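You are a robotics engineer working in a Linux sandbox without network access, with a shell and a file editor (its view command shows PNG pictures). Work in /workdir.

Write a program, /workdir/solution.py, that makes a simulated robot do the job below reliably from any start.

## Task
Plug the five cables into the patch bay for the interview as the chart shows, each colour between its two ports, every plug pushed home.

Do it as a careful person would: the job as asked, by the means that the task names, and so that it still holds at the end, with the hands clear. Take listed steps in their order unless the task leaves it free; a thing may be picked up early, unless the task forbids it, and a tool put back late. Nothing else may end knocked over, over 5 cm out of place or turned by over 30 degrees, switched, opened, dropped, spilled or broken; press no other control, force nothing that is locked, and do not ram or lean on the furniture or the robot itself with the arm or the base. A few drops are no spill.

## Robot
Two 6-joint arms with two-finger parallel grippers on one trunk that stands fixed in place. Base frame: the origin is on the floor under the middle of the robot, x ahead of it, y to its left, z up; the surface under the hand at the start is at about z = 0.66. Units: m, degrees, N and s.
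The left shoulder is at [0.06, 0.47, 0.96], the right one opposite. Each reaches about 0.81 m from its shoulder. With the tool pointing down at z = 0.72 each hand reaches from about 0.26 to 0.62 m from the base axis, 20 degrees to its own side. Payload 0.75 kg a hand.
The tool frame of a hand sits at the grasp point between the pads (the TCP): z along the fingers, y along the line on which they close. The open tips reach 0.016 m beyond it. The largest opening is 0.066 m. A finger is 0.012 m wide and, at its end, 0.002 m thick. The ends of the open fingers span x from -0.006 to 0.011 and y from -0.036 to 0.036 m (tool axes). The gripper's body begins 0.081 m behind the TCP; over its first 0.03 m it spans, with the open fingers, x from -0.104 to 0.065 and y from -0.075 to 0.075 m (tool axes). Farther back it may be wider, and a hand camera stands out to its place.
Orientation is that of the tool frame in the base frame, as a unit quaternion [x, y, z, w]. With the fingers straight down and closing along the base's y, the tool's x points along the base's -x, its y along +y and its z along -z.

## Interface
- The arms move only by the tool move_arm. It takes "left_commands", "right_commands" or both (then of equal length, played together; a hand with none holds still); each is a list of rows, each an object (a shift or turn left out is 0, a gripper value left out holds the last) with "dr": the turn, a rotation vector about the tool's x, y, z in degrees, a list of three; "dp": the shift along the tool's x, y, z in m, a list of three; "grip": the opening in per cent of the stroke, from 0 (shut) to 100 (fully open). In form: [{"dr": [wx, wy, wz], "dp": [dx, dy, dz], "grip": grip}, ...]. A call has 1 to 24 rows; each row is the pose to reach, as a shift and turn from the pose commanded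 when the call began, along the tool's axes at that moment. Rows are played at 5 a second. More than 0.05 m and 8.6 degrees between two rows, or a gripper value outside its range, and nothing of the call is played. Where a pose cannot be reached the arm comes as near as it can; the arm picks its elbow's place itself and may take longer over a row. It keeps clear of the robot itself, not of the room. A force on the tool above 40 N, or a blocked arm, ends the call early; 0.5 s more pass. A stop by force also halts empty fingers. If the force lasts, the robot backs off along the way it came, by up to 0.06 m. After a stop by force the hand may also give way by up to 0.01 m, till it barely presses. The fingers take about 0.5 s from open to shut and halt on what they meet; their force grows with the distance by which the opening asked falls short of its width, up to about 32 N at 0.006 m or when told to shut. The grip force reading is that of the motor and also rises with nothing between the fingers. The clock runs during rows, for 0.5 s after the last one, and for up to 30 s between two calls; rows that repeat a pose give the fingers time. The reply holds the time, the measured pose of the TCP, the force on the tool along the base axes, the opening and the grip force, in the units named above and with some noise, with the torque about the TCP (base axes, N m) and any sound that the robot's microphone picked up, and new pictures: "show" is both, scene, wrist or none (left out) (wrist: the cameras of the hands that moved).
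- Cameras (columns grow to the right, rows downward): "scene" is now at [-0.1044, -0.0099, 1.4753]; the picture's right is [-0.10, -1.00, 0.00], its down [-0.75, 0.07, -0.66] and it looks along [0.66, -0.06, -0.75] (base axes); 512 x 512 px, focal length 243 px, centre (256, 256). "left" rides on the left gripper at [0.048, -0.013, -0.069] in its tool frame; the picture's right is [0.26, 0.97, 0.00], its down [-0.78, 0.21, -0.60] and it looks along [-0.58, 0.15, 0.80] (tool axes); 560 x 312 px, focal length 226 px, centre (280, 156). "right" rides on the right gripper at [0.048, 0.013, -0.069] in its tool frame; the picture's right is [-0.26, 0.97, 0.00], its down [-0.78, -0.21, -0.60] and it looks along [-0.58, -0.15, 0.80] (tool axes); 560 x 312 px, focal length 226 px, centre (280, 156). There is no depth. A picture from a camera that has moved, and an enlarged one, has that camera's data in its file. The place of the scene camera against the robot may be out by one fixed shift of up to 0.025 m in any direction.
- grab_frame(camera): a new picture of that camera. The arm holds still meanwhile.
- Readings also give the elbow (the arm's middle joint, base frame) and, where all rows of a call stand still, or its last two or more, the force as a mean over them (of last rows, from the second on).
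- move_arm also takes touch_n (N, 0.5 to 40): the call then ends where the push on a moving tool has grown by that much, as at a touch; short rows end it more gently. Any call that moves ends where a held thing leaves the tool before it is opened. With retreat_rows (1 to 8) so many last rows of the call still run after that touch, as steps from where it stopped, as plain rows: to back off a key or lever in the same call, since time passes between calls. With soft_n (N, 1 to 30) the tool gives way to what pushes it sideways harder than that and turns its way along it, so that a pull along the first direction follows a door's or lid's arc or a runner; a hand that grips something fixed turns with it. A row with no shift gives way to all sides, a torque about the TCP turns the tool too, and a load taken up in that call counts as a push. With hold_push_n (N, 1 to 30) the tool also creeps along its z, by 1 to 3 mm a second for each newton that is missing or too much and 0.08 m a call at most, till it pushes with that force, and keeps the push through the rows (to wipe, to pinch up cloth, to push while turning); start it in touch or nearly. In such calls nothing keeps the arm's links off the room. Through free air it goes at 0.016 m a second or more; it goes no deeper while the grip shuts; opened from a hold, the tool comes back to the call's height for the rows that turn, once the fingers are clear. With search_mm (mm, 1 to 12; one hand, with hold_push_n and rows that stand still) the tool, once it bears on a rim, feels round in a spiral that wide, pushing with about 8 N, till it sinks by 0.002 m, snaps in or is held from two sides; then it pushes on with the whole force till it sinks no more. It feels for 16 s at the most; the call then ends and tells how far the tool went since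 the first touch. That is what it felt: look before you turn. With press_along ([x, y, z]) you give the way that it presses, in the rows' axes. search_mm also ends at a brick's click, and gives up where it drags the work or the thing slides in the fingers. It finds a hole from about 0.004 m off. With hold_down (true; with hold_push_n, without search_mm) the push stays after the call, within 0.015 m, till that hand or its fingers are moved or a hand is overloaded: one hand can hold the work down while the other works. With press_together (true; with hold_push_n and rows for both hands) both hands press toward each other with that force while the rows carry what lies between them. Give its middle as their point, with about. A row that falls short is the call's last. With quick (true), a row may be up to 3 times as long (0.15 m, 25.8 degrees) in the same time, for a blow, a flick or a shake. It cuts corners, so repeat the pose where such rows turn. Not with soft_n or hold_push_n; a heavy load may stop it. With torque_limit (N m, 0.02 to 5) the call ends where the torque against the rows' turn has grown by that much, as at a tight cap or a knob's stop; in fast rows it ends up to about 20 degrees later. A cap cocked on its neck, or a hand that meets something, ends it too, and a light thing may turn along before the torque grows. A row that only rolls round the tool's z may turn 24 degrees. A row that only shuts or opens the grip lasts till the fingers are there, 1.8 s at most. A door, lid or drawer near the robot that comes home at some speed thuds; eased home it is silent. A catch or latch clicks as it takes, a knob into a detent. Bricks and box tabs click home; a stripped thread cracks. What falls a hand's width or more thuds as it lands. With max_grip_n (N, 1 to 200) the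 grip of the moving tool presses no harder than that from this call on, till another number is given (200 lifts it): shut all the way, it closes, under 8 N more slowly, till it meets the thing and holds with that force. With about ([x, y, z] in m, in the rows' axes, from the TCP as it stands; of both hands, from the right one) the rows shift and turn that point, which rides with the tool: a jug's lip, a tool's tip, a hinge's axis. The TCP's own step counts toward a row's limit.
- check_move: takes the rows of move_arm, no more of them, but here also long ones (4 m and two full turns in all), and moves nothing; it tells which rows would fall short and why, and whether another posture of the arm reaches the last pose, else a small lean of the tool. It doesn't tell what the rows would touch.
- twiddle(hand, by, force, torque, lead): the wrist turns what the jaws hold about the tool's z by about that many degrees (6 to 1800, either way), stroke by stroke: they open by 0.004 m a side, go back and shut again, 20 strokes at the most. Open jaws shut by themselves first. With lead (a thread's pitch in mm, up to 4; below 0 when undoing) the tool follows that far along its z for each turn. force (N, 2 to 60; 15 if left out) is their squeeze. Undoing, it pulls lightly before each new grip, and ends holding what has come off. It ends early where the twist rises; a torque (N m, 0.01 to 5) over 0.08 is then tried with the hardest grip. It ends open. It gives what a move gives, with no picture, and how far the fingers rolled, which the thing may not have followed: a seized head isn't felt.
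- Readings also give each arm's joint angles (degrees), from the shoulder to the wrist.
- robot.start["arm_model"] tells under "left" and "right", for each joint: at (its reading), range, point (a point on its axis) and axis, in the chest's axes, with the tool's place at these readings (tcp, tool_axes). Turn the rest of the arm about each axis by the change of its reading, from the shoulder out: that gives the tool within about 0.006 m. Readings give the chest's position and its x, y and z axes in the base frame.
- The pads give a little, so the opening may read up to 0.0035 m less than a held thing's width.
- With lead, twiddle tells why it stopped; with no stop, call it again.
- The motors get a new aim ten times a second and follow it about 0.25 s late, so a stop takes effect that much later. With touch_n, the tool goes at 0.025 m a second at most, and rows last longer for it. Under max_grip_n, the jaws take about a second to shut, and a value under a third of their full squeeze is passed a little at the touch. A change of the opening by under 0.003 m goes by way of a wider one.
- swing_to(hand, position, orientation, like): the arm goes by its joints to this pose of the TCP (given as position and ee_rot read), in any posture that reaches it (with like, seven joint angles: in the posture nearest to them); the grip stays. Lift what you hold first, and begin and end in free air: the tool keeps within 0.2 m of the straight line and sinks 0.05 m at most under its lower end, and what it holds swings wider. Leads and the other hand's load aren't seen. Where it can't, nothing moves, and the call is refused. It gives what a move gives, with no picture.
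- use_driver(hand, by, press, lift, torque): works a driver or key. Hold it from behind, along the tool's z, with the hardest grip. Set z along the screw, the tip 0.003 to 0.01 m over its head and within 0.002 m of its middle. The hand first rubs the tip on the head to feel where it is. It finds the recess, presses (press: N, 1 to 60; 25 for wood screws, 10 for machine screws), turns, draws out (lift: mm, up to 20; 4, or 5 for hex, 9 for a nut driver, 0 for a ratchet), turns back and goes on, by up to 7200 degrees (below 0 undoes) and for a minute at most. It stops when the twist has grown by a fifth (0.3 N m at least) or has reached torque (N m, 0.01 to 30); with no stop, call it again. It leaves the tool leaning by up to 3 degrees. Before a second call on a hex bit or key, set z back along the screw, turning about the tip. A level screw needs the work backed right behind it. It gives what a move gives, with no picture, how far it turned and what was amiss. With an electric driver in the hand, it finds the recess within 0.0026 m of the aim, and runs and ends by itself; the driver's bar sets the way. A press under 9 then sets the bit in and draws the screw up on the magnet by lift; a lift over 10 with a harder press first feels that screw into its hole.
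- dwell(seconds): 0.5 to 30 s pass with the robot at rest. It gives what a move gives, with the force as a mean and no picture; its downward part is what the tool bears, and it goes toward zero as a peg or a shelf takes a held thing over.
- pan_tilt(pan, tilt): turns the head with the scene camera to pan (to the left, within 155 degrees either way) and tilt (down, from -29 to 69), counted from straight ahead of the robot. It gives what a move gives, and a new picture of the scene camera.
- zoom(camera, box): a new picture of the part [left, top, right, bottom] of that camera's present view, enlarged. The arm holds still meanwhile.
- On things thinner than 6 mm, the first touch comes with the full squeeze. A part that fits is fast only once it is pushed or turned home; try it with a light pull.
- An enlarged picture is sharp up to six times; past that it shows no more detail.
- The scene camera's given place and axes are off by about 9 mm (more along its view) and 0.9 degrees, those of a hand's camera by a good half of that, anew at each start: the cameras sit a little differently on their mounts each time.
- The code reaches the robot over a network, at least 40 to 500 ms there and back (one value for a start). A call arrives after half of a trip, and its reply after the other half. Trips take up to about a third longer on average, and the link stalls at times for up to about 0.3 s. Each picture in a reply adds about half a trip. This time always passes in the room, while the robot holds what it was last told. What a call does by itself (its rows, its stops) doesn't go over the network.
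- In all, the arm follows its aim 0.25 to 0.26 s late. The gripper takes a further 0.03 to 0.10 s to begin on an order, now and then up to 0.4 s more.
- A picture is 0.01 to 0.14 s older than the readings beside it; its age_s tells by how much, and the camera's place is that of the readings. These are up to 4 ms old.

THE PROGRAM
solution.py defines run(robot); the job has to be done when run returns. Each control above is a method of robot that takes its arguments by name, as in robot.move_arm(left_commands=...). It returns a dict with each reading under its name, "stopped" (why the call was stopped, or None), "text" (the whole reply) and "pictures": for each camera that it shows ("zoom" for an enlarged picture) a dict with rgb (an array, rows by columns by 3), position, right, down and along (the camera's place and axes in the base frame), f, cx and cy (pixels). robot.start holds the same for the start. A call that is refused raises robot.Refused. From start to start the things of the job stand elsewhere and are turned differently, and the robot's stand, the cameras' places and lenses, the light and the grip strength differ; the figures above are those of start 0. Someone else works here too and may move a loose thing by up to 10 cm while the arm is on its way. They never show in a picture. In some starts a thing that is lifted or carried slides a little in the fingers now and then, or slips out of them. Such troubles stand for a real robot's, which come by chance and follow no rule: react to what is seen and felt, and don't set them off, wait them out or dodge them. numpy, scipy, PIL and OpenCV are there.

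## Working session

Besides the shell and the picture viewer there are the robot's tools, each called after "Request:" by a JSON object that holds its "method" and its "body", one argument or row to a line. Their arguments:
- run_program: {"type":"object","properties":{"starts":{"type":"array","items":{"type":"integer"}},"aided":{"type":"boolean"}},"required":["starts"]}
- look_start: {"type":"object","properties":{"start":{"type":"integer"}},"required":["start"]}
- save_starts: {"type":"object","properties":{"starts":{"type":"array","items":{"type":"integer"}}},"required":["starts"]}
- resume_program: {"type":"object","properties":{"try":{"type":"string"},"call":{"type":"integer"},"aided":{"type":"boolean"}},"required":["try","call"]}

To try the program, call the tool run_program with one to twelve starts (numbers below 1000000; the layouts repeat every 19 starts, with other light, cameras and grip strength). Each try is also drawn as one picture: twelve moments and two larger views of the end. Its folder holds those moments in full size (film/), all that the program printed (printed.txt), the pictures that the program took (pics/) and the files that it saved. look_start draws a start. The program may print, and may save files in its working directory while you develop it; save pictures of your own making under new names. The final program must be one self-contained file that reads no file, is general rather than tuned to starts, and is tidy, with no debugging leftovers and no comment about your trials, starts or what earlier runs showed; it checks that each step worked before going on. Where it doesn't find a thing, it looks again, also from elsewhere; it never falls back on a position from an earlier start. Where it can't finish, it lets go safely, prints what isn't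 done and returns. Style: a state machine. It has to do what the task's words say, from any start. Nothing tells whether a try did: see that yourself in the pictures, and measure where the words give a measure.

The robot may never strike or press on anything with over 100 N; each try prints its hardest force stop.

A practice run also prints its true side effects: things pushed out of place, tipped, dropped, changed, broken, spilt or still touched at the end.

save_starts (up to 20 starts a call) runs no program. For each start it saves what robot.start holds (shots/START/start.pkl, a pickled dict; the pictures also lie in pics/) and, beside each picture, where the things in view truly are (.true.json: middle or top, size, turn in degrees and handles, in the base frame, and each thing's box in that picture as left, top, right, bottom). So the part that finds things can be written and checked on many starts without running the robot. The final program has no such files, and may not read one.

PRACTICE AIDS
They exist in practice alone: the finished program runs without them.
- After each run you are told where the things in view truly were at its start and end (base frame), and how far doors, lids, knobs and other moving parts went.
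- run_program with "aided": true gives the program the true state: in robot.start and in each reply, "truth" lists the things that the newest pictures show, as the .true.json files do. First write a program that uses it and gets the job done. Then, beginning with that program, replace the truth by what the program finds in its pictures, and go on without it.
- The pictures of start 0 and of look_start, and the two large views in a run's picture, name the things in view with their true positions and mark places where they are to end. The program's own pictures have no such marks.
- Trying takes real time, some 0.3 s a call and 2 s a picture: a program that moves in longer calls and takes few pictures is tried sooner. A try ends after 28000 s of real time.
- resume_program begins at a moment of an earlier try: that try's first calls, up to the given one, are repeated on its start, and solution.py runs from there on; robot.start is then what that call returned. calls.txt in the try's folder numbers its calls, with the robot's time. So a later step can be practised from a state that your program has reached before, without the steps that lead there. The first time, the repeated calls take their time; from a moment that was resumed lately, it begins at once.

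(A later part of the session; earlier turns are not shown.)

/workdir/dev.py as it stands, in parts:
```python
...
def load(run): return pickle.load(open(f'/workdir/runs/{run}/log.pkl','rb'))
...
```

```bash
cd /workdir; cat src/f_job.py src/x_dev.py
```

```text
# ---------------------------------------------------------------- the job

class Head:
    """The scene camera; shift sets its place right."""

    def __init__(self, robot, room):
        self.robot, self.room = robot, room
        self.picture, self.shift = robot.start["pictures"]["scene"], np.zeros(3)

    def look(self, point=None, times=3.0):
        if point is None:
            picture = self.picture = self.robot.grab_frame(camera="scene")["pictures"]["scene"]
        else:
            box = View(self.picture, self.shift).box_round(np.asarray(point), times)
            picture = self.robot.zoom(camera="scene", box=box)["pictures"]["zoom"]
        return View(picture, self.shift)

    def find_bay(self):
        """The bay and a close picture of it; it is first looked for where it last stood."""
        for guess in (self.room.bay, None, None):
            p, R = spot_bay(self.look()) if guess is None else (guess.p, guess.R)
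            view = self.look(p, 3.6)
            prior = Fit.guess(p, R, (0.02, 0.012, 0.008), (1, 1, 2), frame_along(unit(p - view.origin)))
            bay = search_bay(view, prior, view.finger_mask(), self.room.filled, 20, (8, 6, 4, 3, 2, 1.5))
            trace(None, "scene bay", bay.p, np.degrees(rotvec(bay.R)), bay.met.mean(), bay.margin)
            if bay.met.mean() > 0.6 and bay.margin > 40:
                return bay, view
        raise Trouble("the scene camera does not show the bay")


def upright(fit):
    """The bay's pose, standing level on the desk."""
    return Fit(np.r_[fit.p[:2], DESK + PORT_HEIGHT], turn(Z, np.degrees(np.arctan2(-fit.R[0, 1], fit.R[1, 1]))), fit.doubt)


class Route:
    """One plug's way: the hand that picks it up and how, and the hand that plugs it in (None: it is laid down first)."""

    def __init__(self, plug, picker, grip, posture, plugger, index, cost):
        self.plug, self.picker, self.grip, self.posture = plug, picker, grip, posture
        self.plugger, self.index, self.cost = plugger, index, cost

    def likeness(self, other):
        """How far this route repeats the other's way to pick the plug up, from 0 to 1."""
        if other.picker is not self.picker or other.grip.part != self.grip.part or norm(other.plug.p - self.plug.p) > 0.015:
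            return 0.0
        return 0.3 + 0.7 * np.exp(-np.hypot(other.grip.roll - self.grip.roll, other.grip.lean - self.grip.lean) / 8)


class Job:
    """The state machine: each state is a method that returns the next one."""

    PATIENCE, TAKING_LEAN = 16, 32

    def __init__(self, robot):
        self.robot, self.room = robot, Room()
        self.head = Head(robot, self.room)
        self.hands = [Hand(robot, side, self.room) for side in ("left", "right")]
        self.chart, self.gaps, self.pushes, self.snapped = {}, {}, Counter(), set()
        self.setbacks, self.failed_routes = Counter(), []
        self.whereabouts, self.others, self.desk_view = {}, [], None
        self.colour = self.route = self.docking = None
        self.retries = 0

    def run(self):
        state = self.survey
        while state is not None:
            trace(None, "=== " + state.__name__)
            try:
                state = state()
            except (Trouble, self.robot.Refused) as trouble:
                print("Setback in %s: %s" % (state.__name__, trouble))
                self.setbacks[self.colour] += 1
                self.retries += 1
                if state == self.pick:
                    self.failed_routes.append(self.route)
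                state = self.recover if self.retries < 6 else self.abandon

    def other(self, hand):
        return self.hands[hand is self.hands[0]]

    def holder(self):
        """The hand that holds a plug; of two, the one that has the barrel."""
        return min((hand for hand in self.hands if hand.holds()), key=lambda hand: hand.grip.part, default=None)

    # ------------------------------------------------------------ looking and planning

    def survey(self):
        """Clears the view and relates the cameras to the hands."""
        for hand in self.hands:
            hand.calibrate()
        seen, _ = self.head.find_bay()
        self.room.bay, self.room.wall = upright(seen), seen.p[0] + BAY_DEPTH
        places = []
        for hand, index in zip(self.hands, (2, 9)):
            places.append(Docking(hand, index, 0).survey(30))
            hand.park()
        self.room.bay.p[:2] = np.mean(places, axis=0)[:2]
        self.head.shift += self.room.bay.p - seen.p
        self.room.wall = find_wall(self.head.look(), self.room.bay) - WALL_MARGIN
        trace(None, "room", self.room.bay.p, self.room.wall)
        return self.read

    def read(self):
        """Reads the chart and notes where each cable lies."""
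        times = (3.2, 2.4, 3.8, 1.8)[self.retries % 4]
        wall = self.room.wall + WALL_MARGIN
        self.chart = read_chart(self.head.look([wall, self.room.bay.p[1], DESK + 0.23], times), wall)
        print("The chart says:", ", ".join("%s %s" % (LABELS[index], colour) for index, colour in sorted(self.chart.items())))
        for side in (1, -1):
            view = self.head.look([0.48, 0.32 * side, DESK])
            for colour in COLOURS:
                for plug in spot_plugs(view, colour, view.finger_mask(), self.room.bay):
                    self.whereabouts[colour] = plug.p
        return self.inspect

    def inspect(self):
        """With both hands out of the way, sees where the bay stands and how each plug sits in it."""
        self.colour = self.route = self.docking = None
        for hand in self.hands:
            hand.park()
        bay, self.desk_view = self.head.find_bay()
        self.room.bay = upright(bay)
        self.gaps = {index: plug_gap(self.desk_view, bay, index, self.chart[index]) for index in self.pushes}
        self.room.filled = {index for index, gap in self.gaps.items() if gap is not None}
        self.snapped &= self.room.filled
        self.retries = 0
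        return self.choose

    def is_home(self, index):
        limit = 0.003 if index in self.snapped else 0.001 if self.pushes[index] > 2 else -np.inf
        return index in self.room.filled and self.gaps[index] < limit

    def choose(self):
        """Finishes what is begun; then takes the cables side by side, those next to the bay first."""
        ports = [index for index, colour in self.chart.items()
                 if not self.is_home(index) and self.setbacks[colour] < self.PATIENCE and self.pushes[index] < self.PATIENCE]
        if not ports:
            return self.finish
        begun, middle = {self.chart[index] for index in self.room.filled}, self.room.bay.p[1]

        def rank(index):
            colour = self.chart[index]
            aside = self.whereabouts.get(colour, -Y)[1] - middle
            return self.setbacks[colour] // 8, index not in self.room.filled, colour not in begun, aside < 0, abs(aside)

        index = min(ports, key=rank)
        self.colour = self.chart[index]
        if index in self.room.filled:
            self.route = Route(None, None, None, None, None, index, 0)
            return self.grip_again
        return self.plan

    def loose_plugs(self, view):
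        """The plugs of the present colour in a picture, less those in the bay."""
        covered, axis = view.finger_mask(), self.room.bay.R[:, 0]
        for index in self.room.filled if view.hand is None else ():
            covered |= plug_mask(view, self.room.port(index) - SEATED * axis, axis)
        seats = [self.room.port(index) - SEATED * axis for index in self.room.filled if self.chart[index] == self.colour]
        slack = 0.012 if view.hand is None else 0.04
        return [plug for plug in spot_plugs(view, self.colour, covered, self.room.bay)
                if all(norm(unit(seat - view.origin) - unit(plug.p - view.origin)) * norm(seat - view.origin) > slack for seat in seats)]

    def search_views(self):
        """Pictures of the desk: from the scene camera, then from the hands' cameras."""
        side = 1 if self.whereabouts.get(self.colour, Y)[1] > self.room.bay.p[1] else -1
        for place in ([0.48, 0.32 * side, DESK], [0.48, -0.32 * side, DESK], [0.4, self.room.bay.p[1], DESK]):
            yield self.head.look(place)
        for ahead, sideways in ((0.3, 0.15), (0.3, -0.15), (0.32, 0.4), (0.32, -0.4), (0.42, 0.15), (0.42, -0.15)):
            hand = self.hands[sideways * side < 0]
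            hand.set_grip(0.06)
            hand.travel(np.array([ahead, sideways * side, 0.88]), attitude(0, 0, -20))
            view = hand.look()
            hand.set_grip(0.028)
            hand.park()
            yield view

    def search(self):
        """Finds the loose plugs of the present colour and notes which others lie near."""
        for view in self.search_views():
            plugs = self.loose_plugs(view)
            if plugs:
                self.others = [plug for colour in COLOURS if colour != self.colour
                               for plug in spot_plugs(view, colour, view.finger_mask(), self.room.bay)]
                self.whereabouts[self.colour] = plugs[0].p
                return plugs
        self.whereabouts.pop(self.colour, None)
        self.setbacks[self.colour] += 2
        return []

    def grips(self, hand, plug, part, others):
        """The grips by which the hand can take the lying plug, each with its posture and a cost."""
        rolls, leans = Grip.PARTS[part][3:]
        near = np.array([other.p + station * other.R[:, 0] for other in others for station in np.arange(-0.025, 0.046, 0.01)] + [-X])
        for grip in (Grip(part, roll, lean, True) for roll in rolls for lean in leans):
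            p, R = grip.pose(plug)
            room = min(self.room.clearance(*grip.pose(plug, gap), grip.opening) for gap in (0, 0.025, 0.05))
            if room < 0.004 or all(self.room.clearance(*pose, grip.opening) < 0.025 for pose in grip.lookouts(plug)):
                continue
            tips = [p + R @ [0, side * grip.opening / 2, FINGER_TIP] for side in (-1, 1)]
            crowding = max(0, 0.018 - min(np.linalg.norm((near - tip)[:, :2], axis=1).min() for tip in tips))
            for q in hand.kin.postures(p, R):
                above = hand.kin.inverse(*grip.pose(plug, 0.05), q)
                if above is None or q[2] < np.radians(32) or np.any(np.abs(above - hand.kin.limits.T) < 0.06):
                    continue
                bend = np.degrees(min(abs(q[4]), above[4] * np.sign(q[4])))
                if bend > 5:
                    yield grip, above, (abs(grip.lean - leans[0]) / 20 + abs(grip.roll) / 12 + max(0, 13 - bend) / 3
                                        + abs(q[3]) / 3 + max(0, 0.018 - room) * 200 + crowding * 200)

    def routes(self, plug, others, ports):
        """The ways to bring the plug to one of the ports. A cable's outer plug goes first: its mate then swings into the gap."""
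        for hand in self.hands:
            partner = self.other(hand)
            grips = [found for part in ("barrel", "pin") for found in self.grips(hand, plug, part, others)]
            for index in ports:
                far = 20 * norm(plug.p - self.room.port(index)) - 60 * abs(plug.p[1] - self.room.bay.p[1])
                rolls = {lean: port_roll(hand, index, lean) for lean in {grip.lean for grip, _, _ in grips if grip.part == "barrel"}}
                partner_roll = port_roll(partner, index, self.TAKING_LEAN) if grips else None
                for grip, q, cost in grips:
                    plugger, roll, extra = (hand, rolls[grip.lean], 0) if grip.part == "barrel" else (partner, partner_roll, 1.5)
                    if roll is None:
                        plugger, roll, extra = None, 0, 9
                    else:
                        extra += 25 * max(0, norm(self.room.port(index) - plugger.kin.points[1]) - 0.68)
                    yield Route(plug, hand, grip, q, plugger, index, far + cost + extra + abs(roll) / 15)

    def plan(self):
        """Picks the plug, the port, the hands and the grip for the next step."""
        ports = [index for index, colour in self.chart.items() if colour == self.colour and index not in self.room.filled]
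        plugs = self.search()
        routes = [route for plug in plugs for route in self.routes(plug, self.others + [p for p in plugs if p is not plug], ports)]
        self.route = route = min(routes, key=lambda route: route.cost + 3 * sum(map(route.likeness, self.failed_routes)), default=None)
        if route is None or sum(norm(failed.plug.p - route.plug.p) < 0.015 for failed in self.failed_routes) > 2:
            return self.tug
        trace(route.picker, "route", self.colour, route.index, route.grip.part, route.grip.roll, route.grip.lean, route.plugger and route.plugger.side, route.cost, route.plug.p, route.plug.R[:, 0], np.degrees(route.posture))
        for hand in self.hands:
            hand.tether = next((self.room.port(index) - 0.04 * X for index in self.room.filled if self.chart[index] == self.colour), None)
        return self.pick

    # ------------------------------------------------------------ moving plugs

    def find_again(self):
        """The route's plug as the picking hand sees it from above."""
        route, hand = self.route, self.route.picker
        for p, R in route.grip.lookouts(route.plug):
            if self.room.clearance(p, R, hand.width) < 0.025 or not hand.postures(p, R):
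                continue
            hand.travel(p, R, route.posture)
            plugs = self.loose_plugs(hand.look())
            trace(hand, "spot", [(found.p - route.plug.p) * 1000 for found in plugs], [found.sureness for found in plugs])
            for plug in sorted(plugs, key=lambda plug: norm(plug.p - route.plug.p)):
                alike = plug.R[:, 0] @ route.plug.R[:, 0]
                if norm(plug.p - route.plug.p) < 0.05 and abs(alike) > 0.94:
                    return Fit(plug.p, frame_along(plug.R[:, 0] * np.sign(alike)), plug.doubt)
        raise Trouble("the %s plug is not where it was" % self.colour)

    def pick(self):
        """Grips the plug and lifts it."""
        route, hand = self.route, self.route.picker
        hand.set_grip(route.grip.opening)
        plug = self.find_again()
        hand.travel(*route.grip.pose(plug, 0.05), route.posture)
        hand.grasp(self.colour, plug, route.grip)
        hand.rise(0.12)
        hand.see_held(self.colour)
        return self.carry_on()

    def tug(self):
        """Where the plug cannot be taken or is not in sight, pulls it out into the open by its cable."""
        bay, self.failed_routes = self.room.bay, []
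        view = self.head.look([0.42, self.whereabouts.get(self.colour, bay.p)[1], DESK], 2.6)
        others = [spot for colour in COLOURS if colour != self.colour for spot in spot_cable(view, colour)]
        seats = [self.room.port(index) for index in self.room.filled if self.chart[index] == self.colour]
        cable = spot_cable(view, self.colour)
        spots = [spot for spot in cable if all(norm(spot.p - seat) > 0.14 for seat in seats)]
        if self.colour in self.whereabouts:
            end = self.whereabouts[self.colour]
            outward = np.sign(end[1] - bay.p[1]) * (1 if abs(end[1]) < 0.45 else -2)
            pull = np.array([np.clip(bay.p[0] - 0.08 - end[0], -0.11, 0.08), 0.04 * outward, 0])
        else:
            ends = [spot for spot in spots if not any(norm(other.p - spot.p - 0.035 * spot.R[:, 0]) < 0.03 for other in cable)]
            if not ends:
                raise Trouble("neither a loose %s plug nor its cable is in sight" % self.colour)
            spot = ends[self.setbacks[self.colour] % len(ends)]
            end, pull = spot.p, -0.1 * spot.R[:, 0]
        ways = [(cost + 25 * norm(spot.p - end) - 6 * share, hand, spot, grip, posture, share * pull)
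                for spot in spots for hand in self.hands for grip, posture, cost in self.grips(hand, spot, "cable", others)
                for share in (1.0, 0.5) if self.room.clearance(spot.p + share * pull + 0.03 * Z, grip.pose(spot)[1], 0) > 0.012]
        if not ways:
            raise Trouble("no hand can take the %s plug or its cable" % self.colour)
        _, hand, spot, grip, posture, pull = min(ways, key=lambda way: way[0])
        trace(hand, "route tug", self.colour, end, spot.p, grip.lean, pull, np.degrees(posture))
        hand.set_grip(grip.opening)
        hand.travel(*grip.pose(spot, 0.07), posture)
        hand.pinch_cable(self.colour, spot, grip)
        hand.rise(0.03)
        hand.shift(pull, touch_n=18)
        hand.shift(-0.015 * Z)
        hand.let_go(0.06)
        self.setbacks[self.colour] += 1
        return self.inspect

    def carry_on(self):
        """The next state for the plug that is held."""
        hand, index = self.holder(), self.route.index
        if hand.grip.part == "pin":
            return self.lay_down if port_roll(self.other(hand), index, self.TAKING_LEAN) is None else self.hand_over
        return self.lay_down if not 15 < hand.lean() < 48 or port_roll(hand, index, hand.lean()) is None else self.approach

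    def hand_over(self):
        """One hand holds the plug out by its pin, and the other takes the barrel."""
        giver = self.holder()
        taker, place = self.other(giver), np.array([0.37, 0.04 * giver.sign, 0.86])
        for _ in range(3):
            giver.travel(*giver.carrying(place, np.eye(3), -80 * giver.sign))
            giver.see_held(self.colour)
            if (giver.R @ giver.axis)[0] > 0.985:
                break
        plug = Fit(giver.p + giver.R @ giver.centre, frame_along(giver.R @ giver.axis), None)
        grip = Grip("barrel", -22 * taker.sign, self.TAKING_LEAN, False)
        taker.set_grip(grip.opening)
        plug = taker.find_offered(self.colour, plug, grip)
        taker.travel(*grip.pose(plug, 0.05), taker.q)
        taker.grasp(self.colour, plug, grip)
        giver.let_go(0.09)
        giver.park()
        taker.see_held(self.colour)
        return self.carry_on()

    def lay_down(self):
        """Lays the plug on a bare spot of the desk, tip ahead, from where it is easy to take anew."""
        hand, goal, view = self.holder(), self.room.port(self.route.index), self.desk_view
        R = attitude(0, 0, np.clip(hand.lean(), -15, 38))
        lift = 0.004 + 0.04 * abs((R @ hand.axis)[2])
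        bare = ndimage.distance_transform_edt(np.pad(wood_mask(view), 1))[1:-1, 1:-1].astype(np.float32)

        def cost(spot):
            room = self.room.clearance(*Grip("pin", 0, 5, True).pose(Fit(spot + 0.02 * X, np.eye(3), None)), 0.04)
            free = sample(bare, view.project(spot + np.array([[-0.012 * X, 0.012 * X, 0.035 * X]]))).min() / view.scale(spot)
            strain = 0 if hand.tether is None else max(0, norm(spot - hand.tether) - CABLE_REACH + 0.08)
            return (norm(spot - goal) + 2 * abs(spot[0] - 0.38) + 0.5 * abs(spot[1] - 0.1 * hand.sign)
                    - 25 * min(free, 0.025) + 100 * max(0, 0.018 - room) + 20 * strain)

        spots = [np.array([x, y, DESK + 0.011]) for x in np.arange(0.335, 0.5, 0.015) for y in np.arange(-0.44, 0.45, 0.015)]
        for spot in sorted(spots, key=cost):
            p = spot + lift * Z - R @ hand.centre
            if self.room.clearance(p + 0.06 * Z, R, 0.03) > 0.012 and any(abs(q[4]) > 0.2 and q[2] > 0.6 for q in hand.postures(p, R)):
                hand.travel(p + 0.06 * Z, R)
                hand.settle(p, R, 0.003, 2, touch_n=15)
                hand.let_go(0.06)
                self.whereabouts[self.colour] = spot
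                self.setbacks[self.colour] += 1
                return self.inspect
        raise Trouble("there is no spot to lay the %s plug on" % self.colour)

    def approach(self):
        """Brings the plug before its port."""
        hand, index = self.holder(), self.route.index
        self.docking = Docking(hand, index, port_roll(hand, index, hand.lean()))
        self.docking.survey(hand.lean())
        hand.see_held(self.colour)
        self.docking.come_down(self.colour)
        return self.insert

    def insert(self):
        """Lines the plug up and pushes; where the tip meets the panel, tries again."""
        for _ in range(5):
            self.docking.line_up(self.colour)
            if self.push() > 0.012:
                return self.release
        raise Trouble("the %s plug does not enter its port" % self.colour)

    def push(self):
        index = self.route.index
        depth, snapped = self.docking.push()
        trace(self.docking.hand, "pushed", depth * 1000, snapped, port=(self.colour, index))
        if depth > 0.012:
            self.pushes[index] += 1
        if snapped:
            self.snapped.add(index)
        return depth

    def release(self):
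        hand = self.docking.hand
        hand.let_go(0.06)
        hand.rise(0.04)
        return self.inspect

    def grip_again(self):
        """Takes a plug that stands out of its port by the barrel and pushes it home."""
        index = self.route.index
        rolls = [(port_roll(hand, index, self.TAKING_LEAN), hand) for hand in self.hands]
        roll, hand = min(((roll, hand) for roll, hand in rolls if roll is not None), key=lambda pair: abs(pair[0]), default=(0, None))
        if hand is None:
            raise Trouble("no hand reaches the %s port" % LABELS[index])
        grip, docking = Grip("barrel", roll, self.TAKING_LEAN, False), Docking(hand, index, roll)
        hand.set_grip(grip.opening - 0.002)
        docking.survey(grip.lean)
        centre = port_place(index) - (SEATED + self.gaps[index]) * X
        for gap in (0.06, 0.04):
            hand.travel(*grip.pose(Fit(docking.seen_at(centre), docking.seen_axes, None), gap), hand.q)
            if not docking.follow(hand.look(), 0.004, 1.0):
                raise Trouble("the bay is not where it was")
        hand.grasp(self.colour, Fit(docking.seen_at(centre), docking.seen_axes, None), grip)
        self.docking = docking
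        docking.follow(hand.look(), 0.002, 0.4)
        self.push()
        return self.release

    # ------------------------------------------------------------ when things go wrong

    def recover(self):
        """Draws the hands back; a plug that is still held is tried once more, then laid down."""
        holder, docking = self.holder(), self.docking
        if holder is not None and docking is not None and docking.place is not None:
            self.docking, depth = None, docking.tip()[0][0]
            if depth > 0.02:
                self.pushes[docking.index] += 1
                holder = None
            elif depth > -0.04:
                holder.shift(-(depth + 0.04) * docking.ways[:, 0], step=0.005)
        for hand in self.hands:
            if hand is not holder and not hand.parked():
                hand.let_go(0.06)
                hand.rise(0.04)
                hand.park()
        if holder is None:
            return self.inspect if self.chart else self.survey
        if holder.p[2] < DESK + 0.12:
            holder.rise(0.06)
        if self.retries > 2:
            return self.lay_down
        holder.see_held(self.colour)
        return self.carry_on()

    def abandon(self):
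        """Sets a held plug down where it is and clears the hands, as far as that can be done."""
        for hand in self.hands:
            with suppress(Trouble, self.robot.Refused):
                if hand.holds():
                    hand.shift(max(0, 0.35 - hand.p[0]) * X, touch_n=12)
                    hand.shift((DESK + 0.02 - hand.p[2]) * Z, touch_n=12)
            with suppress(Trouble, self.robot.Refused):
                if not hand.parked():
                    hand.let_go(0.06)
                    hand.park()
        return self.finish if self.retries > 8 else self.inspect if self.chart else self.survey

    def finish(self):
        missing = ["the %s plug at %s" % (colour, LABELS[index]) for index, colour in self.chart.items() if not self.is_home(index)]
        if not self.chart:
            print("Not done: the chart was not read, so no cable is plugged in.")
        elif missing:
            print("Not done:", ", ".join(missing))
        else:
            print("All five cables are plugged in as the chart shows.")


def run(robot):
    Job(robot).run()


import pickle as _pickle
LOG=[]; _last={}
def _fmt(x):
    if isinstance(x,np.ndarray): return '['+' '.join(('%.3f' if np.abs(x).max()<1.0001 else '%.1f')%v for v in x.ravel())+']'
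    if isinstance(x,(float,np.floating)): return '%.4g'%x
    if isinstance(x,list): return '['+' '.join(_fmt(v) for v in x)+']'
    return str(x)[:110]
def trace(hand,tag,*values,plug=None,port=None):
    extra=''; tr=_last.get('truth') or []
    col=(plug or port or [None])[0]; tp=[t for t in tr if col and t['name']==col+' jack plug']
    if tp and hand is not None:
        t=min(tp,key=lambda t:norm(np.array(t['centre'])-hand.p)); c=np.array(t['centre'])
        if plug: extra=' | true-seen '+_fmt((c-plug[1].p-0.01*plug[1].R[:,0])*1000)
        bay=[b for b in tr if b['name']=='patch bay']
        if bay: _last['bay']=bay[0]
        if port and 'bay' in _last:
            b=_last['bay']; Rb=turn(Z,b['yaw']+90); hole=np.array(b['centre'])+Rb@(port_place(port[1])+[-0.08,0,0.001]); yaw=(t['yaw']+180)%180-90
            extra=' | true mid '+_fmt((c+0.035*X-hole)*1000)+' yaw %d tilt %d'%(yaw,t['tilt']-90)+' bay '+_fmt(np.array(b['centre']))
    line='%.0f #%d %s %s %s%s'%(_last.get('t',0),_last.get('n',0),hand.side[0] if hand else '-',tag,' '.join(_fmt(v) for v in values),extra)
    print(line); LOG.append(dict(trace=line))
class _Spy:
    def __init__(s,robot): s.r=robot; s.start=robot.start; s.Refused=robot.Refused; LOG.append(dict(start=robot.start))
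    def __getattr__(s,name):
        def call(**k):
            r=getattr(s.r,name)(**k); _last['n']=_last.get('n',0)+1
            if 't' in r: _last['t']=r['t']
            if r.get('truth'): _last['truth']=r['truth']
            LOG.append(dict(n=_last['n'],call=name,args=k,r=r)); return r
        return call
_run=run
def run(robot):
    try: _run(_Spy(robot))
    except Exception:
        import traceback; print(traceback.format_exc())
    finally: _pickle.dump(LOG,open('log.pkl','wb')); print('\n'*30+' '*3000)
```

```bash
cd /workdir; cat src/c_hand.py src/e_chart.py
```

```text
# ---------------------------------------------------------------- the hands and the room

CABLE_REACH, WALL_MARGIN = 0.42, 0.012
TRUNK_FRONT, TRUNK_TOP = 0.145, 0.865


class Grip:
    """A way to hold a plug: by its barrel, its pin or its cable, the hand rolled about it and leaning along it."""

    # For each part: where it is gripped, the opening before and the widths after, and the rolls and leans worth trying.
    PARTS = {"barrel": (-0.001, 0.026, (0.009, 0.016), (0, 8, -8), (32, 28, 36, 24, 40, 21)),
             "pin": (0.033, 0.018, (0.003, 0.008), (0, 12, -12, 24, -24), (5, 15, 23, 30, 36, -8, -20)),
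             "cable": (0.0, 0.022, (0.0, 0.011), (0,), (5, 18, -10, 30))}

    def __init__(self, part, roll, lean, lying):
        self.part, self.roll, self.lean = part, roll, lean
        self.station, self.opening, self.widths = self.PARTS[part][:3]
        self.axes, self.depth = attitude(0, roll, lean), 0.009
        if lying:
            corner = FINGER_HALF * abs(self.axes[2, 0]) + (self.opening / 2 + FINGER_THICK) * abs(self.axes[2, 1])
            self.depth = FINGER_TIP - (0.0078 - corner) / abs(self.axes[2, 2])

    def pose(self, plug, gap=0.0):
        R = frame_along(plug.R[:, 0]) @ self.axes
        return plug.p + self.station * plug.R[:, 0] - (self.depth + gap) * R[:, 2], R

    def lookouts(self, plug):
        """Poses from which the camera has the barrel in the part of its picture that the fingers leave free."""
        for distance, aside, upright in ((0.16, 0.0, 0), (0.12, 0.0, 0), (0.14, 0.0, 25), (0.2, 0.02, 0), (0.12, -0.02, 25)):
            R = self.pose(plug)[1] @ turn(Y, upright)
            yield plug.p + R @ [0.3 * distance - 0.028, aside, -distance], R

    def held(self):
        """Where this grip leaves the plug in the tool's frame."""
        axis = self.axes.T @ X
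        return self.depth * Z - self.station * axis, axis


class Room:
    """What the hands have to keep clear of."""

    def __init__(self):
        self.bay, self.wall, self.filled = None, np.inf, set()

    def port(self, index):
        return self.bay.p + self.bay.R @ port_place(index)

    def clearance(self, p, R, width):
        sections = [(0.005, width / 2 + 0.002, 0.016), (0.008, width / 2 + 0.009, 0.0), (0.011, width / 2 + 0.015, -0.015),
                    (0.016, width / 2 + 0.038, -0.036), (0.016, width / 2 + 0.055, -0.05),
                    (0.025, 0.075, -0.081), (0.04, 0.04, -0.2), (0.045, 0.045, -0.28)]
        points = [(a * x, b * y, z) for x, y, z in sections for a in (-1, 1) for b in (-1, 1)]
        points += [(x, b * 0.033, z) for x, z in ((-0.104, -0.081), (-0.104, -0.111), (0.075, -0.06)) for b in (-1, 1)]
        points = np.array(points) @ R.T + p
        gaps = [self.wall - points[:, 0].max(), points[8:, 2].min() - DESK - 0.005, 0.74 - np.abs(points[:, 1]).max(),
                np.maximum(points[:, 0] - TRUNK_FRONT, points[:, 2] - TRUNK_TOP).min()]
        if self.bay is not None:
            local = (points - self.bay.p) @ self.bay.R
            over = np.abs(local - X * BAY_DEPTH / 2) - [BAY_DEPTH / 2, BAY_WIDTH / 2, BAY_TOP]
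            gaps.append(over.max(1)[0 if p[2] < self.bay.p[2] + BAY_TOP else 8:].min())
            for index in self.filled:
                gaps.append((np.abs(local - port_place(index) + [0.025, 0, 0.02]) - [0.025, 0.0075, 0.0275]).max(1).min())
        return min(gaps)


class Hand(Arm):
    """An arm with its camera and the plug that it holds."""

    def __init__(self, robot, side, room):
        super().__init__(robot, side)
        self.room = room
        self.first_view = View(robot.start["pictures"][side], hand=(self.p, self.R, self.width))
        self.mount = np.zeros(3)
        self.home = np.array([0.40, 0.47 * self.sign, 0.94])
        self.grip = self.centre = self.axis = self.tether = None

    def look(self, point=None, times=2.3):
        """A picture, or an enlarged one round the point."""
        if point is None:
            picture = self.robot.grab_frame(camera=self.side)["pictures"][self.side]
        else:
            p, R, _ = self.first_view.hand
            box = self.first_view.box_round(p + R @ ((point - self.p) @ self.R - self.mount), times)
            picture = self.robot.zoom(camera=self.side, box=box)["pictures"]["zoom"]
        return View(picture, self.R @ self.mount, (self.p, self.R, self.width))

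    def calibrate(self):
        """Finds how the camera sits on the hand from the fingertips in its picture."""
        self.set_grip(0.028)
        for lean in (0, 50, 25):
            self.travel(self.home, attitude(0, 0, lean))
            offset, quality = fit_fingertips(self.look())
            trace(self, "mount", offset * 1000, quality)
            if quality > 0.6:
                self.mount = self.mount + offset
                return
        raise Trouble("the %s camera does not show its fingertips" % self.side)

    def free_way(self, start, end):
        """Whether the way between two postures keeps clear of the room and leaves a held cable slack."""
        poses = [self.kin.forward(q)[:2] for q in np.linspace(start, end, 14)]
        gaps = [self.room.clearance(p, R, self.width) for p, R in poses]
        if self.holds() and self.tether is not None:
            spans = [norm(p - self.tether) for p, _ in poses]
            if max(spans) > max(CABLE_REACH, norm(self.p - self.tether) + 0.02):
                return False
        return min(gaps) > min(0.03, gaps[0] - 0.003, gaps[-1] - 0.003)

    def move(self, p, R, q, splits=2):
        """One leg of a long move; tells whether the arm got there. A plug is carried in rows, whose way is known."""
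        try:
            whole = self.glide(p, R, q) if self.holds() and self.can_glide(q) else self.swing(p, R, q)
        except self.robot.Refused as refusal:
            trace(self, "refused", np.degrees(self.q), np.degrees(q), str(refusal)[:110], str(refusal)[110:220])
            if not self.can_glide(q):
                half = (self.q + q) / 2
                return splits > 0 and self.move(*self.kin.forward(half)[:2], half, splits - 1) and self.move(p, R, q, splits - 1)
            whole = self.glide(p, R, q)
        if not whole:
            self.shift(0.03 * unit((self.home - [0.06, 0, 0] - self.p) * [1, 0, 1]))
            raise Trouble("the %s arm was stopped on its way" % self.side)
        return True

    def travel(self, p, R, like=None):
        """A long move, by way of a higher pose where the direct way is not free."""
        ends = self.postures(p, R, 3.0 * self.holds())
        if like is not None:
            ends = sorted(ends, key=lambda q: norm(q - like))[:1]
        lift = np.array([-0.04, 0, 0.08])
        here, there = (self.p + lift, self.R), (p + lift, R)
        middle = (self.p + p) / 2 * [0, 1, 0] + [0.38, 0, 0.87], attitude(0, 0, 10)
        detours = [[], [there], [here], [middle], [here, there], [here, middle, there]]
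        for detour in detours if self.holds() else detours + [[(self.home, DOWN)]]:
            for end in ends:
                postures = [min(self.kin.postures(*pose), key=lambda q: norm(q - (self.q if pose is here else end)), default=None)
                            for pose in detour] + [end]
                if any(q is None for q in postures) or not all(map(self.free_way, [self.q] + postures, postures)):
                    continue
                trace(self, "travel", len(detour), p, np.degrees(end))
                if all(self.move(*pose, q) for pose, q in zip(detour + [(p, R)], postures)):
                    return
        raise Trouble("the %s arm finds no free way" % self.side)

    def parked(self):
        return norm(self.p - self.home) < 0.03

    def park(self):
        if not self.parked():
            self.travel(self.home, DOWN)

    def sight(self, colour, plug, shift, twist):
        """The plug near where it was thought to be, seen between the open fingers."""
        view = self.look(plug.p)
        covered = view.finger_mask(margin=0.0005)
        for spread, tries in ((1, 25), (2, 80)):
            seen = fit_plug(view, colour, Fit.guess(plug.p, plug.R, spread * shift, spread * twist), covered, tries)
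            trace(self, "sight", (seen.p - plug.p) * 1000, np.degrees(seen.R[:, 0] - plug.R[:, 0]), seen.coloured, seen.met.mean(), seen.fill, plug=(colour, seen))
            if seen.coloured > 25 and seen.met.mean() > 0.35 and seen.fill > FILL:
                return seen
        raise Trouble("the %s plug is not where it was" % colour)

    def find_offered(self, colour, guess, grip):
        """The plug that the other hand holds out; the two hands' readings differ by some centimetres."""
        p, R = grip.pose(guess, 0.11)
        for offset in ([-0.018, 0, 0], [-0.045, 0, -0.01], [0.01, 0.025, -0.02], [-0.02, -0.03, -0.03]):
            self.travel(p + R @ offset, R)
            view = self.look(guess.p, 1.5)
            plug = spot_offered(view, colour, guess, view.finger_mask())
            if plug is not None:
                return plug
        raise Trouble("the %s hand does not see the plug that is held out" % self.side)

    def grasp(self, colour, plug, grip):
        """Closes in on the plug from a little way off, looking again at each step, and grips it."""
        for gap, shift, twist in ((0.022, 0.008, 6), (0.007, 0.004, 3), (0.0, 0.003, 3)):
            plug = self.sight(colour, plug, shift, twist)
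            self.settle(*grip.pose(plug, gap), 0.002 if gap else 0.0015, 2, touch_n=18)
        if (grip.pose(plug)[0] - self.p) @ self.R[:, 2] > 0.005:
            raise Trouble("something is in the fingers' way to the %s plug" % colour)
        self.set_grip(0.0)
        trace(self, "gripped", self.width, self.force, (grip.pose(plug)[0] - self.p) @ self.R * 1000)
        if not grip.widths[0] < self.width < grip.widths[1]:
            self.set_grip(grip.opening)
            raise Trouble("the fingers did not close on the %s plug" % colour)
        self.grip, (self.centre, self.axis) = grip, grip.held()

    def pinch_cable(self, colour, spot, grip):
        """Comes down over the cable, looking again on the way, till the fingertips touch, and shuts them."""
        for gap, within in ((0.035, 0.045), (0.02, 0.015)):
            seen = [found for found in spot_cable(self.look(), colour) if found.R[:, 0] @ spot.R[:, 0] > 0.85]
            seen = min(seen, key=lambda found: norm(found.p - spot.p), default=None)
            trace(self, "cable", None if seen is None else (seen.p - spot.p) * 1000)
            if seen is None or norm(seen.p - spot.p) > within:
                raise Trouble("the %s cable is not where it was" % colour)
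            spot = Fit(spot.p + seen.R[:, 1] * ((seen.p - spot.p) @ seen.R[:, 1]), spot.R, None)
            self.settle(*grip.pose(spot, gap), 0.003, 2, touch_n=15)
        self.steer(*grip.pose(spot, -0.02), step=0.005, touch_n=9)
        self.set_grip(0.0)
        trace(self, "pinched", self.width, self.p, self.force)
        if self.width > grip.widths[1]:
            raise Trouble("the fingers did not close on the %s cable" % colour)

    def holds(self):
        return self.grip is not None and self.grip.widths[0] < self.width < self.grip.widths[1]

    def see_held(self, colour):
        """Measures how the plug sits in the fingers; returns the picture."""
        by_pin, fits = self.grip.part == "pin", []
        view = self.look(self.p + self.R @ (self.centre + (0 if by_pin else 0.012) * self.axis), 1.6 if by_pin else 2.3)
        covered = view.finger_mask((-self.sign,), 0.0003)
        for slide, swing, tries in ((0.002, 3, 6), (0.005, 8, 20), (0.01, 20, 60)):
            prior = Fit.guess(self.p + self.R @ self.centre, frame_along(self.R @ self.axis),
                              (slide, 0.0015 if by_pin else 0.0004, slide), (4, swing, 4) if by_pin else (0.8, swing, 0.8), self.R)
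            fits.append(fit_plug(view, colour, prior, covered, tries))
            seen = max(fits, key=lambda fit: (fit.coloured + fit.met.sum()) * min(fit.fill, 0.85) - 4 * fits.index(fit))
            if seen.coloured > 38 and seen.fill > 0.85 and seen.met.mean() > 0.7:
                break
        trace(self, "held", (seen.p - self.p) @ self.R * 1000, self.lean(), np.degrees((seen.R[:, 0] @ self.R - self.axis)), fits.index(seen), seen.coloured, seen.met.mean(), seen.fill, plug=(colour, seen))
        if not self.holds() or seen.coloured < 22 or seen.fill < 0.6:
            raise Trouble("the %s plug is not in the fingers as it should be" % colour)
        self.centre, self.axis = (seen.p - self.p) @ self.R, seen.R[:, 0] @ self.R
        return view

    def lean(self):
        return np.degrees(np.arctan2(self.axis[2], -self.axis[0]))

    def carrying(self, centre, axes, roll):
        """The pose that brings the held plug's barrel to centre, its tip along the first of the axes."""
        R = axes @ attitude(0, roll, self.lean())
        R = rotmat(np.cross(R @ self.axis, axes[:, 0])) @ R
        return centre - R @ self.centre, R

    def let_go(self, back):
        """Opens the fingers and draws them back along themselves."""
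        opening, self.grip = self.grip.opening - 0.002 if self.grip else max(self.width, 0.018), None
        self.set_grip(opening)
        for share in (0.3, 0.7):
            self.steer(self.p - share * back * self.R[:, 2], self.R, step=0.015)


# ---------------------------------------------------------------- the chart

# The labels on the bay, from left to right: six outputs, then six inputs.
LABELS = ("AUX", "MIX", "MUSIC", "CALLER", "GUEST", "HOST", "TRACK 1", "TRACK 2", "TRACK 3", "TRACK 4", "PHONES", "SPEAKER")
LETTER_HEIGHT = 20


def word_shape(ink, stretch=1.0):
    """The ink, cut to its bounds and brought to the common letter height."""
    rows, columns = np.flatnonzero((ink > 0.5).mean(1) > 0.03), np.flatnonzero((ink > 0.5).any(0))
    if len(rows) < 5 or len(columns) < 5:
        raise Trouble("a name is missing on the chart")
    ink = ink[rows[0]:rows[-1] + 1, columns[0]:columns[-1] + 1]
    size = (round(stretch * LETTER_HEIGHT * ink.shape[1] / ink.shape[0]), LETTER_HEIGHT)
    return cv2.GaussianBlur(np.pad(cv2.resize(ink, size, interpolation=cv2.INTER_AREA), ((0, 0), (3, 3))), (0, 0), 0.9)


def printed_word(text):
    """The label in bold sans-serif letters; the figure 1 gets a foot."""
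    paper, font = Image.new("L", (600, 120)), ImageFont.load_default(64)
    pen, text = ImageDraw.Draw(paper), text.replace(" ", "  ")
    pen.text((20, 90), text, 255, font, anchor="ls", stroke_width=1, stroke_fill=255)
    if text.endswith("1"):
        stem = paper.getbbox()[2] - 4
        pen.rectangle((stem - 13, 84, stem + 13, 90), 255)
    return word_shape(np.asarray(paper, np.float32) / 255, 1.17)


def word_distance(first, second):
    """How unlike two words are, either being stretched here and there to match the other."""
    cost = np.sum((first.T[:, None] - second.T[None]) ** 2, axis=2)
    total = np.full(np.add(cost.shape, 2), np.inf)
    total[1, 1] = 0
    for row in range(len(cost)):
        ways = total[row + 1, 1:-1], total[row + 1, :-2] + cost[row] + 0.3, total[row, 1:-1] + cost[row] + 0.3
        total[row + 2, 2:] = cost[row] + np.min(ways, axis=0)
    return total[-1, -1] / max(cost.shape)


def written_word(view, end, way, side):
    """The word beside one end of a cable's symbol."""
    across, up = np.meshgrid(np.linspace(0.03, 1.08, 300)[::side] * side, np.linspace(0.15, -0.11, 75))
    light = sample(view.rgb.max(2), view.project(end + across[..., None] * way + up[..., None] * np.cross(way, X)))
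    dark = 1 - light / np.percentile(light, 80)
    ink = np.clip(dark / max(np.percentile(dark, 97), 0.3), 0, 1).astype(np.float32)
    labels, _ = ndimage.label(ink > 0.5)
    letters = [k + 1 for k, box in enumerate(ndimage.find_objects(labels))
               if 24 < box[0].stop - box[0].start < 55 and ink[box].max() > 0.8 and 0 < box[0].start and box[0].stop < 75]
    return word_shape(ink * ndimage.binary_dilation(np.isin(labels, letters), iterations=3))


def read_chart(view, wall):
    """The colour of the cable for each port that the chart on the wall names."""
    sideways, height = np.meshgrid(np.arange(0.5, -0.6, -0.001), np.arange(1.2, DESK + 0.05, -0.001))
    places = np.stack([np.full_like(height, wall), sideways, height], -1)
    pixels, words, distances = view.project(places), [printed_word(label) for label in LABELS], ([], [])
    for colour in COLOURS:
        painted = sample(colour_mask(view, colour).astype(np.float32), pixels) * view.holds(pixels) > 0.5
        labels, count = ndimage.label(ndimage.maximum_filter(painted, (9, 131)))
        marks = [places[painted & (labels == k + 1)] for k in range(count)]
        marks = [mark for mark in marks if 0.08 < np.ptp(mark[:, 1]) < 0.22 and np.ptp(mark[:, 2]) < 0.04]
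        if not marks:
            raise Trouble("the chart does not show the %s cable" % colour)
        mark = max(marks, key=len)
        line = np.polyfit(mark[:, 1], mark[:, 2], 1)
        left, right = (np.array([wall, y, np.polyval(line, y)]) for y in (mark[:, 1].max(), mark[:, 1].min()))
        for table, end, side, choice in zip(distances, (left, right), (-1, 1), (words[:6], words[6:])):
            written = written_word(view, end, right - left, side)
            table.append([word_distance(written, word) for word in choice])
    chart = {}
    for first, table in zip((0, 6), map(np.array, distances)):
        rows, ports = optimize.linear_sum_assignment(table)
        trace(None, "chart", table[rows, ports], np.sort(table, 1)[:, 1] - table[rows, ports], ports)
        if table[rows, ports].max() > 1.0:
            raise Trouble("a name on the chart is not legible")
        chart.update(zip((first + ports).tolist(), COLOURS))
    return chart
```

```bash
cd /workdir; grep -e ' pushed ' runs/022_start6/printed.txt | cut -c1-140; python - <<'E'
from dev import *
for run in ('022_start6','022_start11','022_start10'):
    L=load(run); last=None
    for e in L:
        if 'r' in e and e['r'].get('truth'):
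            b=[t for t in e['r']['truth'] if t['name']=='patch bay']
            if b:
                c=(tuple(np.round(b[0]['centre'],3)),b[0]['yaw'])
                if c!=last: print(run,e['n'],e['call'],[float(v) for v in c[0]],c[1]); last=c
E
```

```text
64 #51 l pushed 1.98 False | true mid [6.0 0.0 -1.0] yaw 0 tilt 1 bay [0.515 -0.060 0.704]
97 #72 l pushed 28.65 True | true mid [30.0 0.0 0.0] yaw 0 tilt -1 bay [0.515 -0.060 0.704]
229 #163 r pushed 36.62 False | true mid [27.6 -0.3 1.0] yaw -57 tilt -3 bay [0.521 -0.063 0.704]
260 #188 r pushed 28.73 True | true mid [29.6 -0.3 0.0] yaw -56 tilt 1 bay [0.521 -0.063 0.704]
349 #248 l pushed 19.83 False | true mid [19.8 -1.2 -1.0] yaw 3 tilt 2 bay [0.521 -0.063 0.704]
395 #277 l pushed 26.76 True | true mid [28.8 -0.2 -1.0] yaw 2 tilt 1 bay [0.521 -0.063 0.704]
505 #358 r pushed 30.07 True | true mid [30.3 -0.2 0.0] yaw 1 tilt -1 bay [0.521 -0.063 0.704]
596 #417 l pushed 30.76 True | true mid [30.6 -0.2 0.0] yaw 2 tilt 0 bay [0.521 -0.063 0.704]
710 #498 r pushed 32.14 False | true mid [26.0 0.4 1.0] yaw 1 tilt -2 bay [0.526 -0.065 0.704]
746 #525 r pushed 30.36 True | true mid [29.0 0.4 0.0] yaw 4 tilt 1 bay [0.526 -0.065 0.704]
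826 #579 r pushed 34.63 True | true mid [28.9 0.6 1.0] yaw 4 tilt -2 bay [0.528 -0.066 0.704]
917 #637 r pushed 31.07 True | true mid [30.7 0.5 0.0] yaw 9 tilt -1 bay [0.528 -0.066 0.704]
998 #691 r pushed 34.09 False | true mid [19.7 -2.5 1.0] yaw 6 tilt -2 bay [0.536 -0.067 0.704]
1039 #721 r pushed 32.4 False | true mid [28.7 -0.4 0.0] yaw 7 tilt -1 bay [0.537 -0.068 0.704]
1077 #748 r pushed 32.24 False | true mid [29.7 -0.4 0.0] yaw 7 tilt 1 bay [0.538 -0.067 0.704]
1171 #809 r pushed 32.66 False | true mid [27.1 -2.0 1.0] yaw 9 tilt -1 bay [0.539 -0.067 0.704]
1212 #840 l pushed 30.39 True | true mid [29.1 -2.0 0.0] yaw 8 tilt 0 bay [0.539 -0.067 0.704]
1243 #865 r pushed 32.09 False | true mid [28.7 0.6 0.0] yaw 7 tilt 1 bay [0.539 -0.067 0.704]
022_start6 1 move_arm [0.515, -0.06, 0.704] -90.0
022_start6 162 move_arm [0.521, -0.063, 0.704] -88.0
022_start6 495 move_arm [0.522, -0.063, 0.704] -88.0
022_start6 497 move_arm [0.526, -0.064, 0.704] -86.0
022_start6 498 move_arm [0.526, -0.065, 0.704] -86.0
022_start6 578 move_arm [0.528, -0.066, 0.704] -85.0
022_start6 683 move_arm [0.529, -0.066, 0.704] -85.0
022_start6 685 move_arm [0.53, -0.066, 0.704] -85.0
022_start6 686 move_arm [0.531, -0.066, 0.704] -84.0
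022_start6 687 move_arm [0.532, -0.067, 0.704] -84.0
022_start6 688 move_arm [0.533, -0.067, 0.704] -84.0
022_start6 689 move_arm [0.534, -0.067, 0.704] -83.0
022_start6 690 move_arm [0.535, -0.067, 0.704] -83.0
022_start6 691 move_arm [0.536, -0.067, 0.704] -83.0
022_start6 719 move_arm [0.537, -0.068, 0.704] -82.0
022_start6 747 move_arm [0.538, -0.067, 0.704] -82.0
022_start6 808 move_arm [0.539, -0.067, 0.704] -82.0
022_start6 809 move_arm [0.539, -0.067, 0.704] -83.0
022_start6 863 move_arm [0.539, -0.067, 0.704] -82.0
022_start11 1 move_arm [0.515, -0.01, 0.704] -90.0
022_start11 663 move_arm [0.516, -0.01, 0.704] -90.0
022_start11 665 move_arm [0.523, -0.006, 0.704] -93.0
022_start11 666 move_arm [0.524, -0.006, 0.704] -93.0
022_start10 1 move_arm [0.565, -0.11, 0.704] -90.0
022_start10 73 move_arm [0.566, -0.11, 0.704] -90.0
022_start10 74 move_arm [0.566, -0.109, 0.704] -90.0
022_start10 677 move_arm [0.568, -0.108, 0.704] -91.0
```

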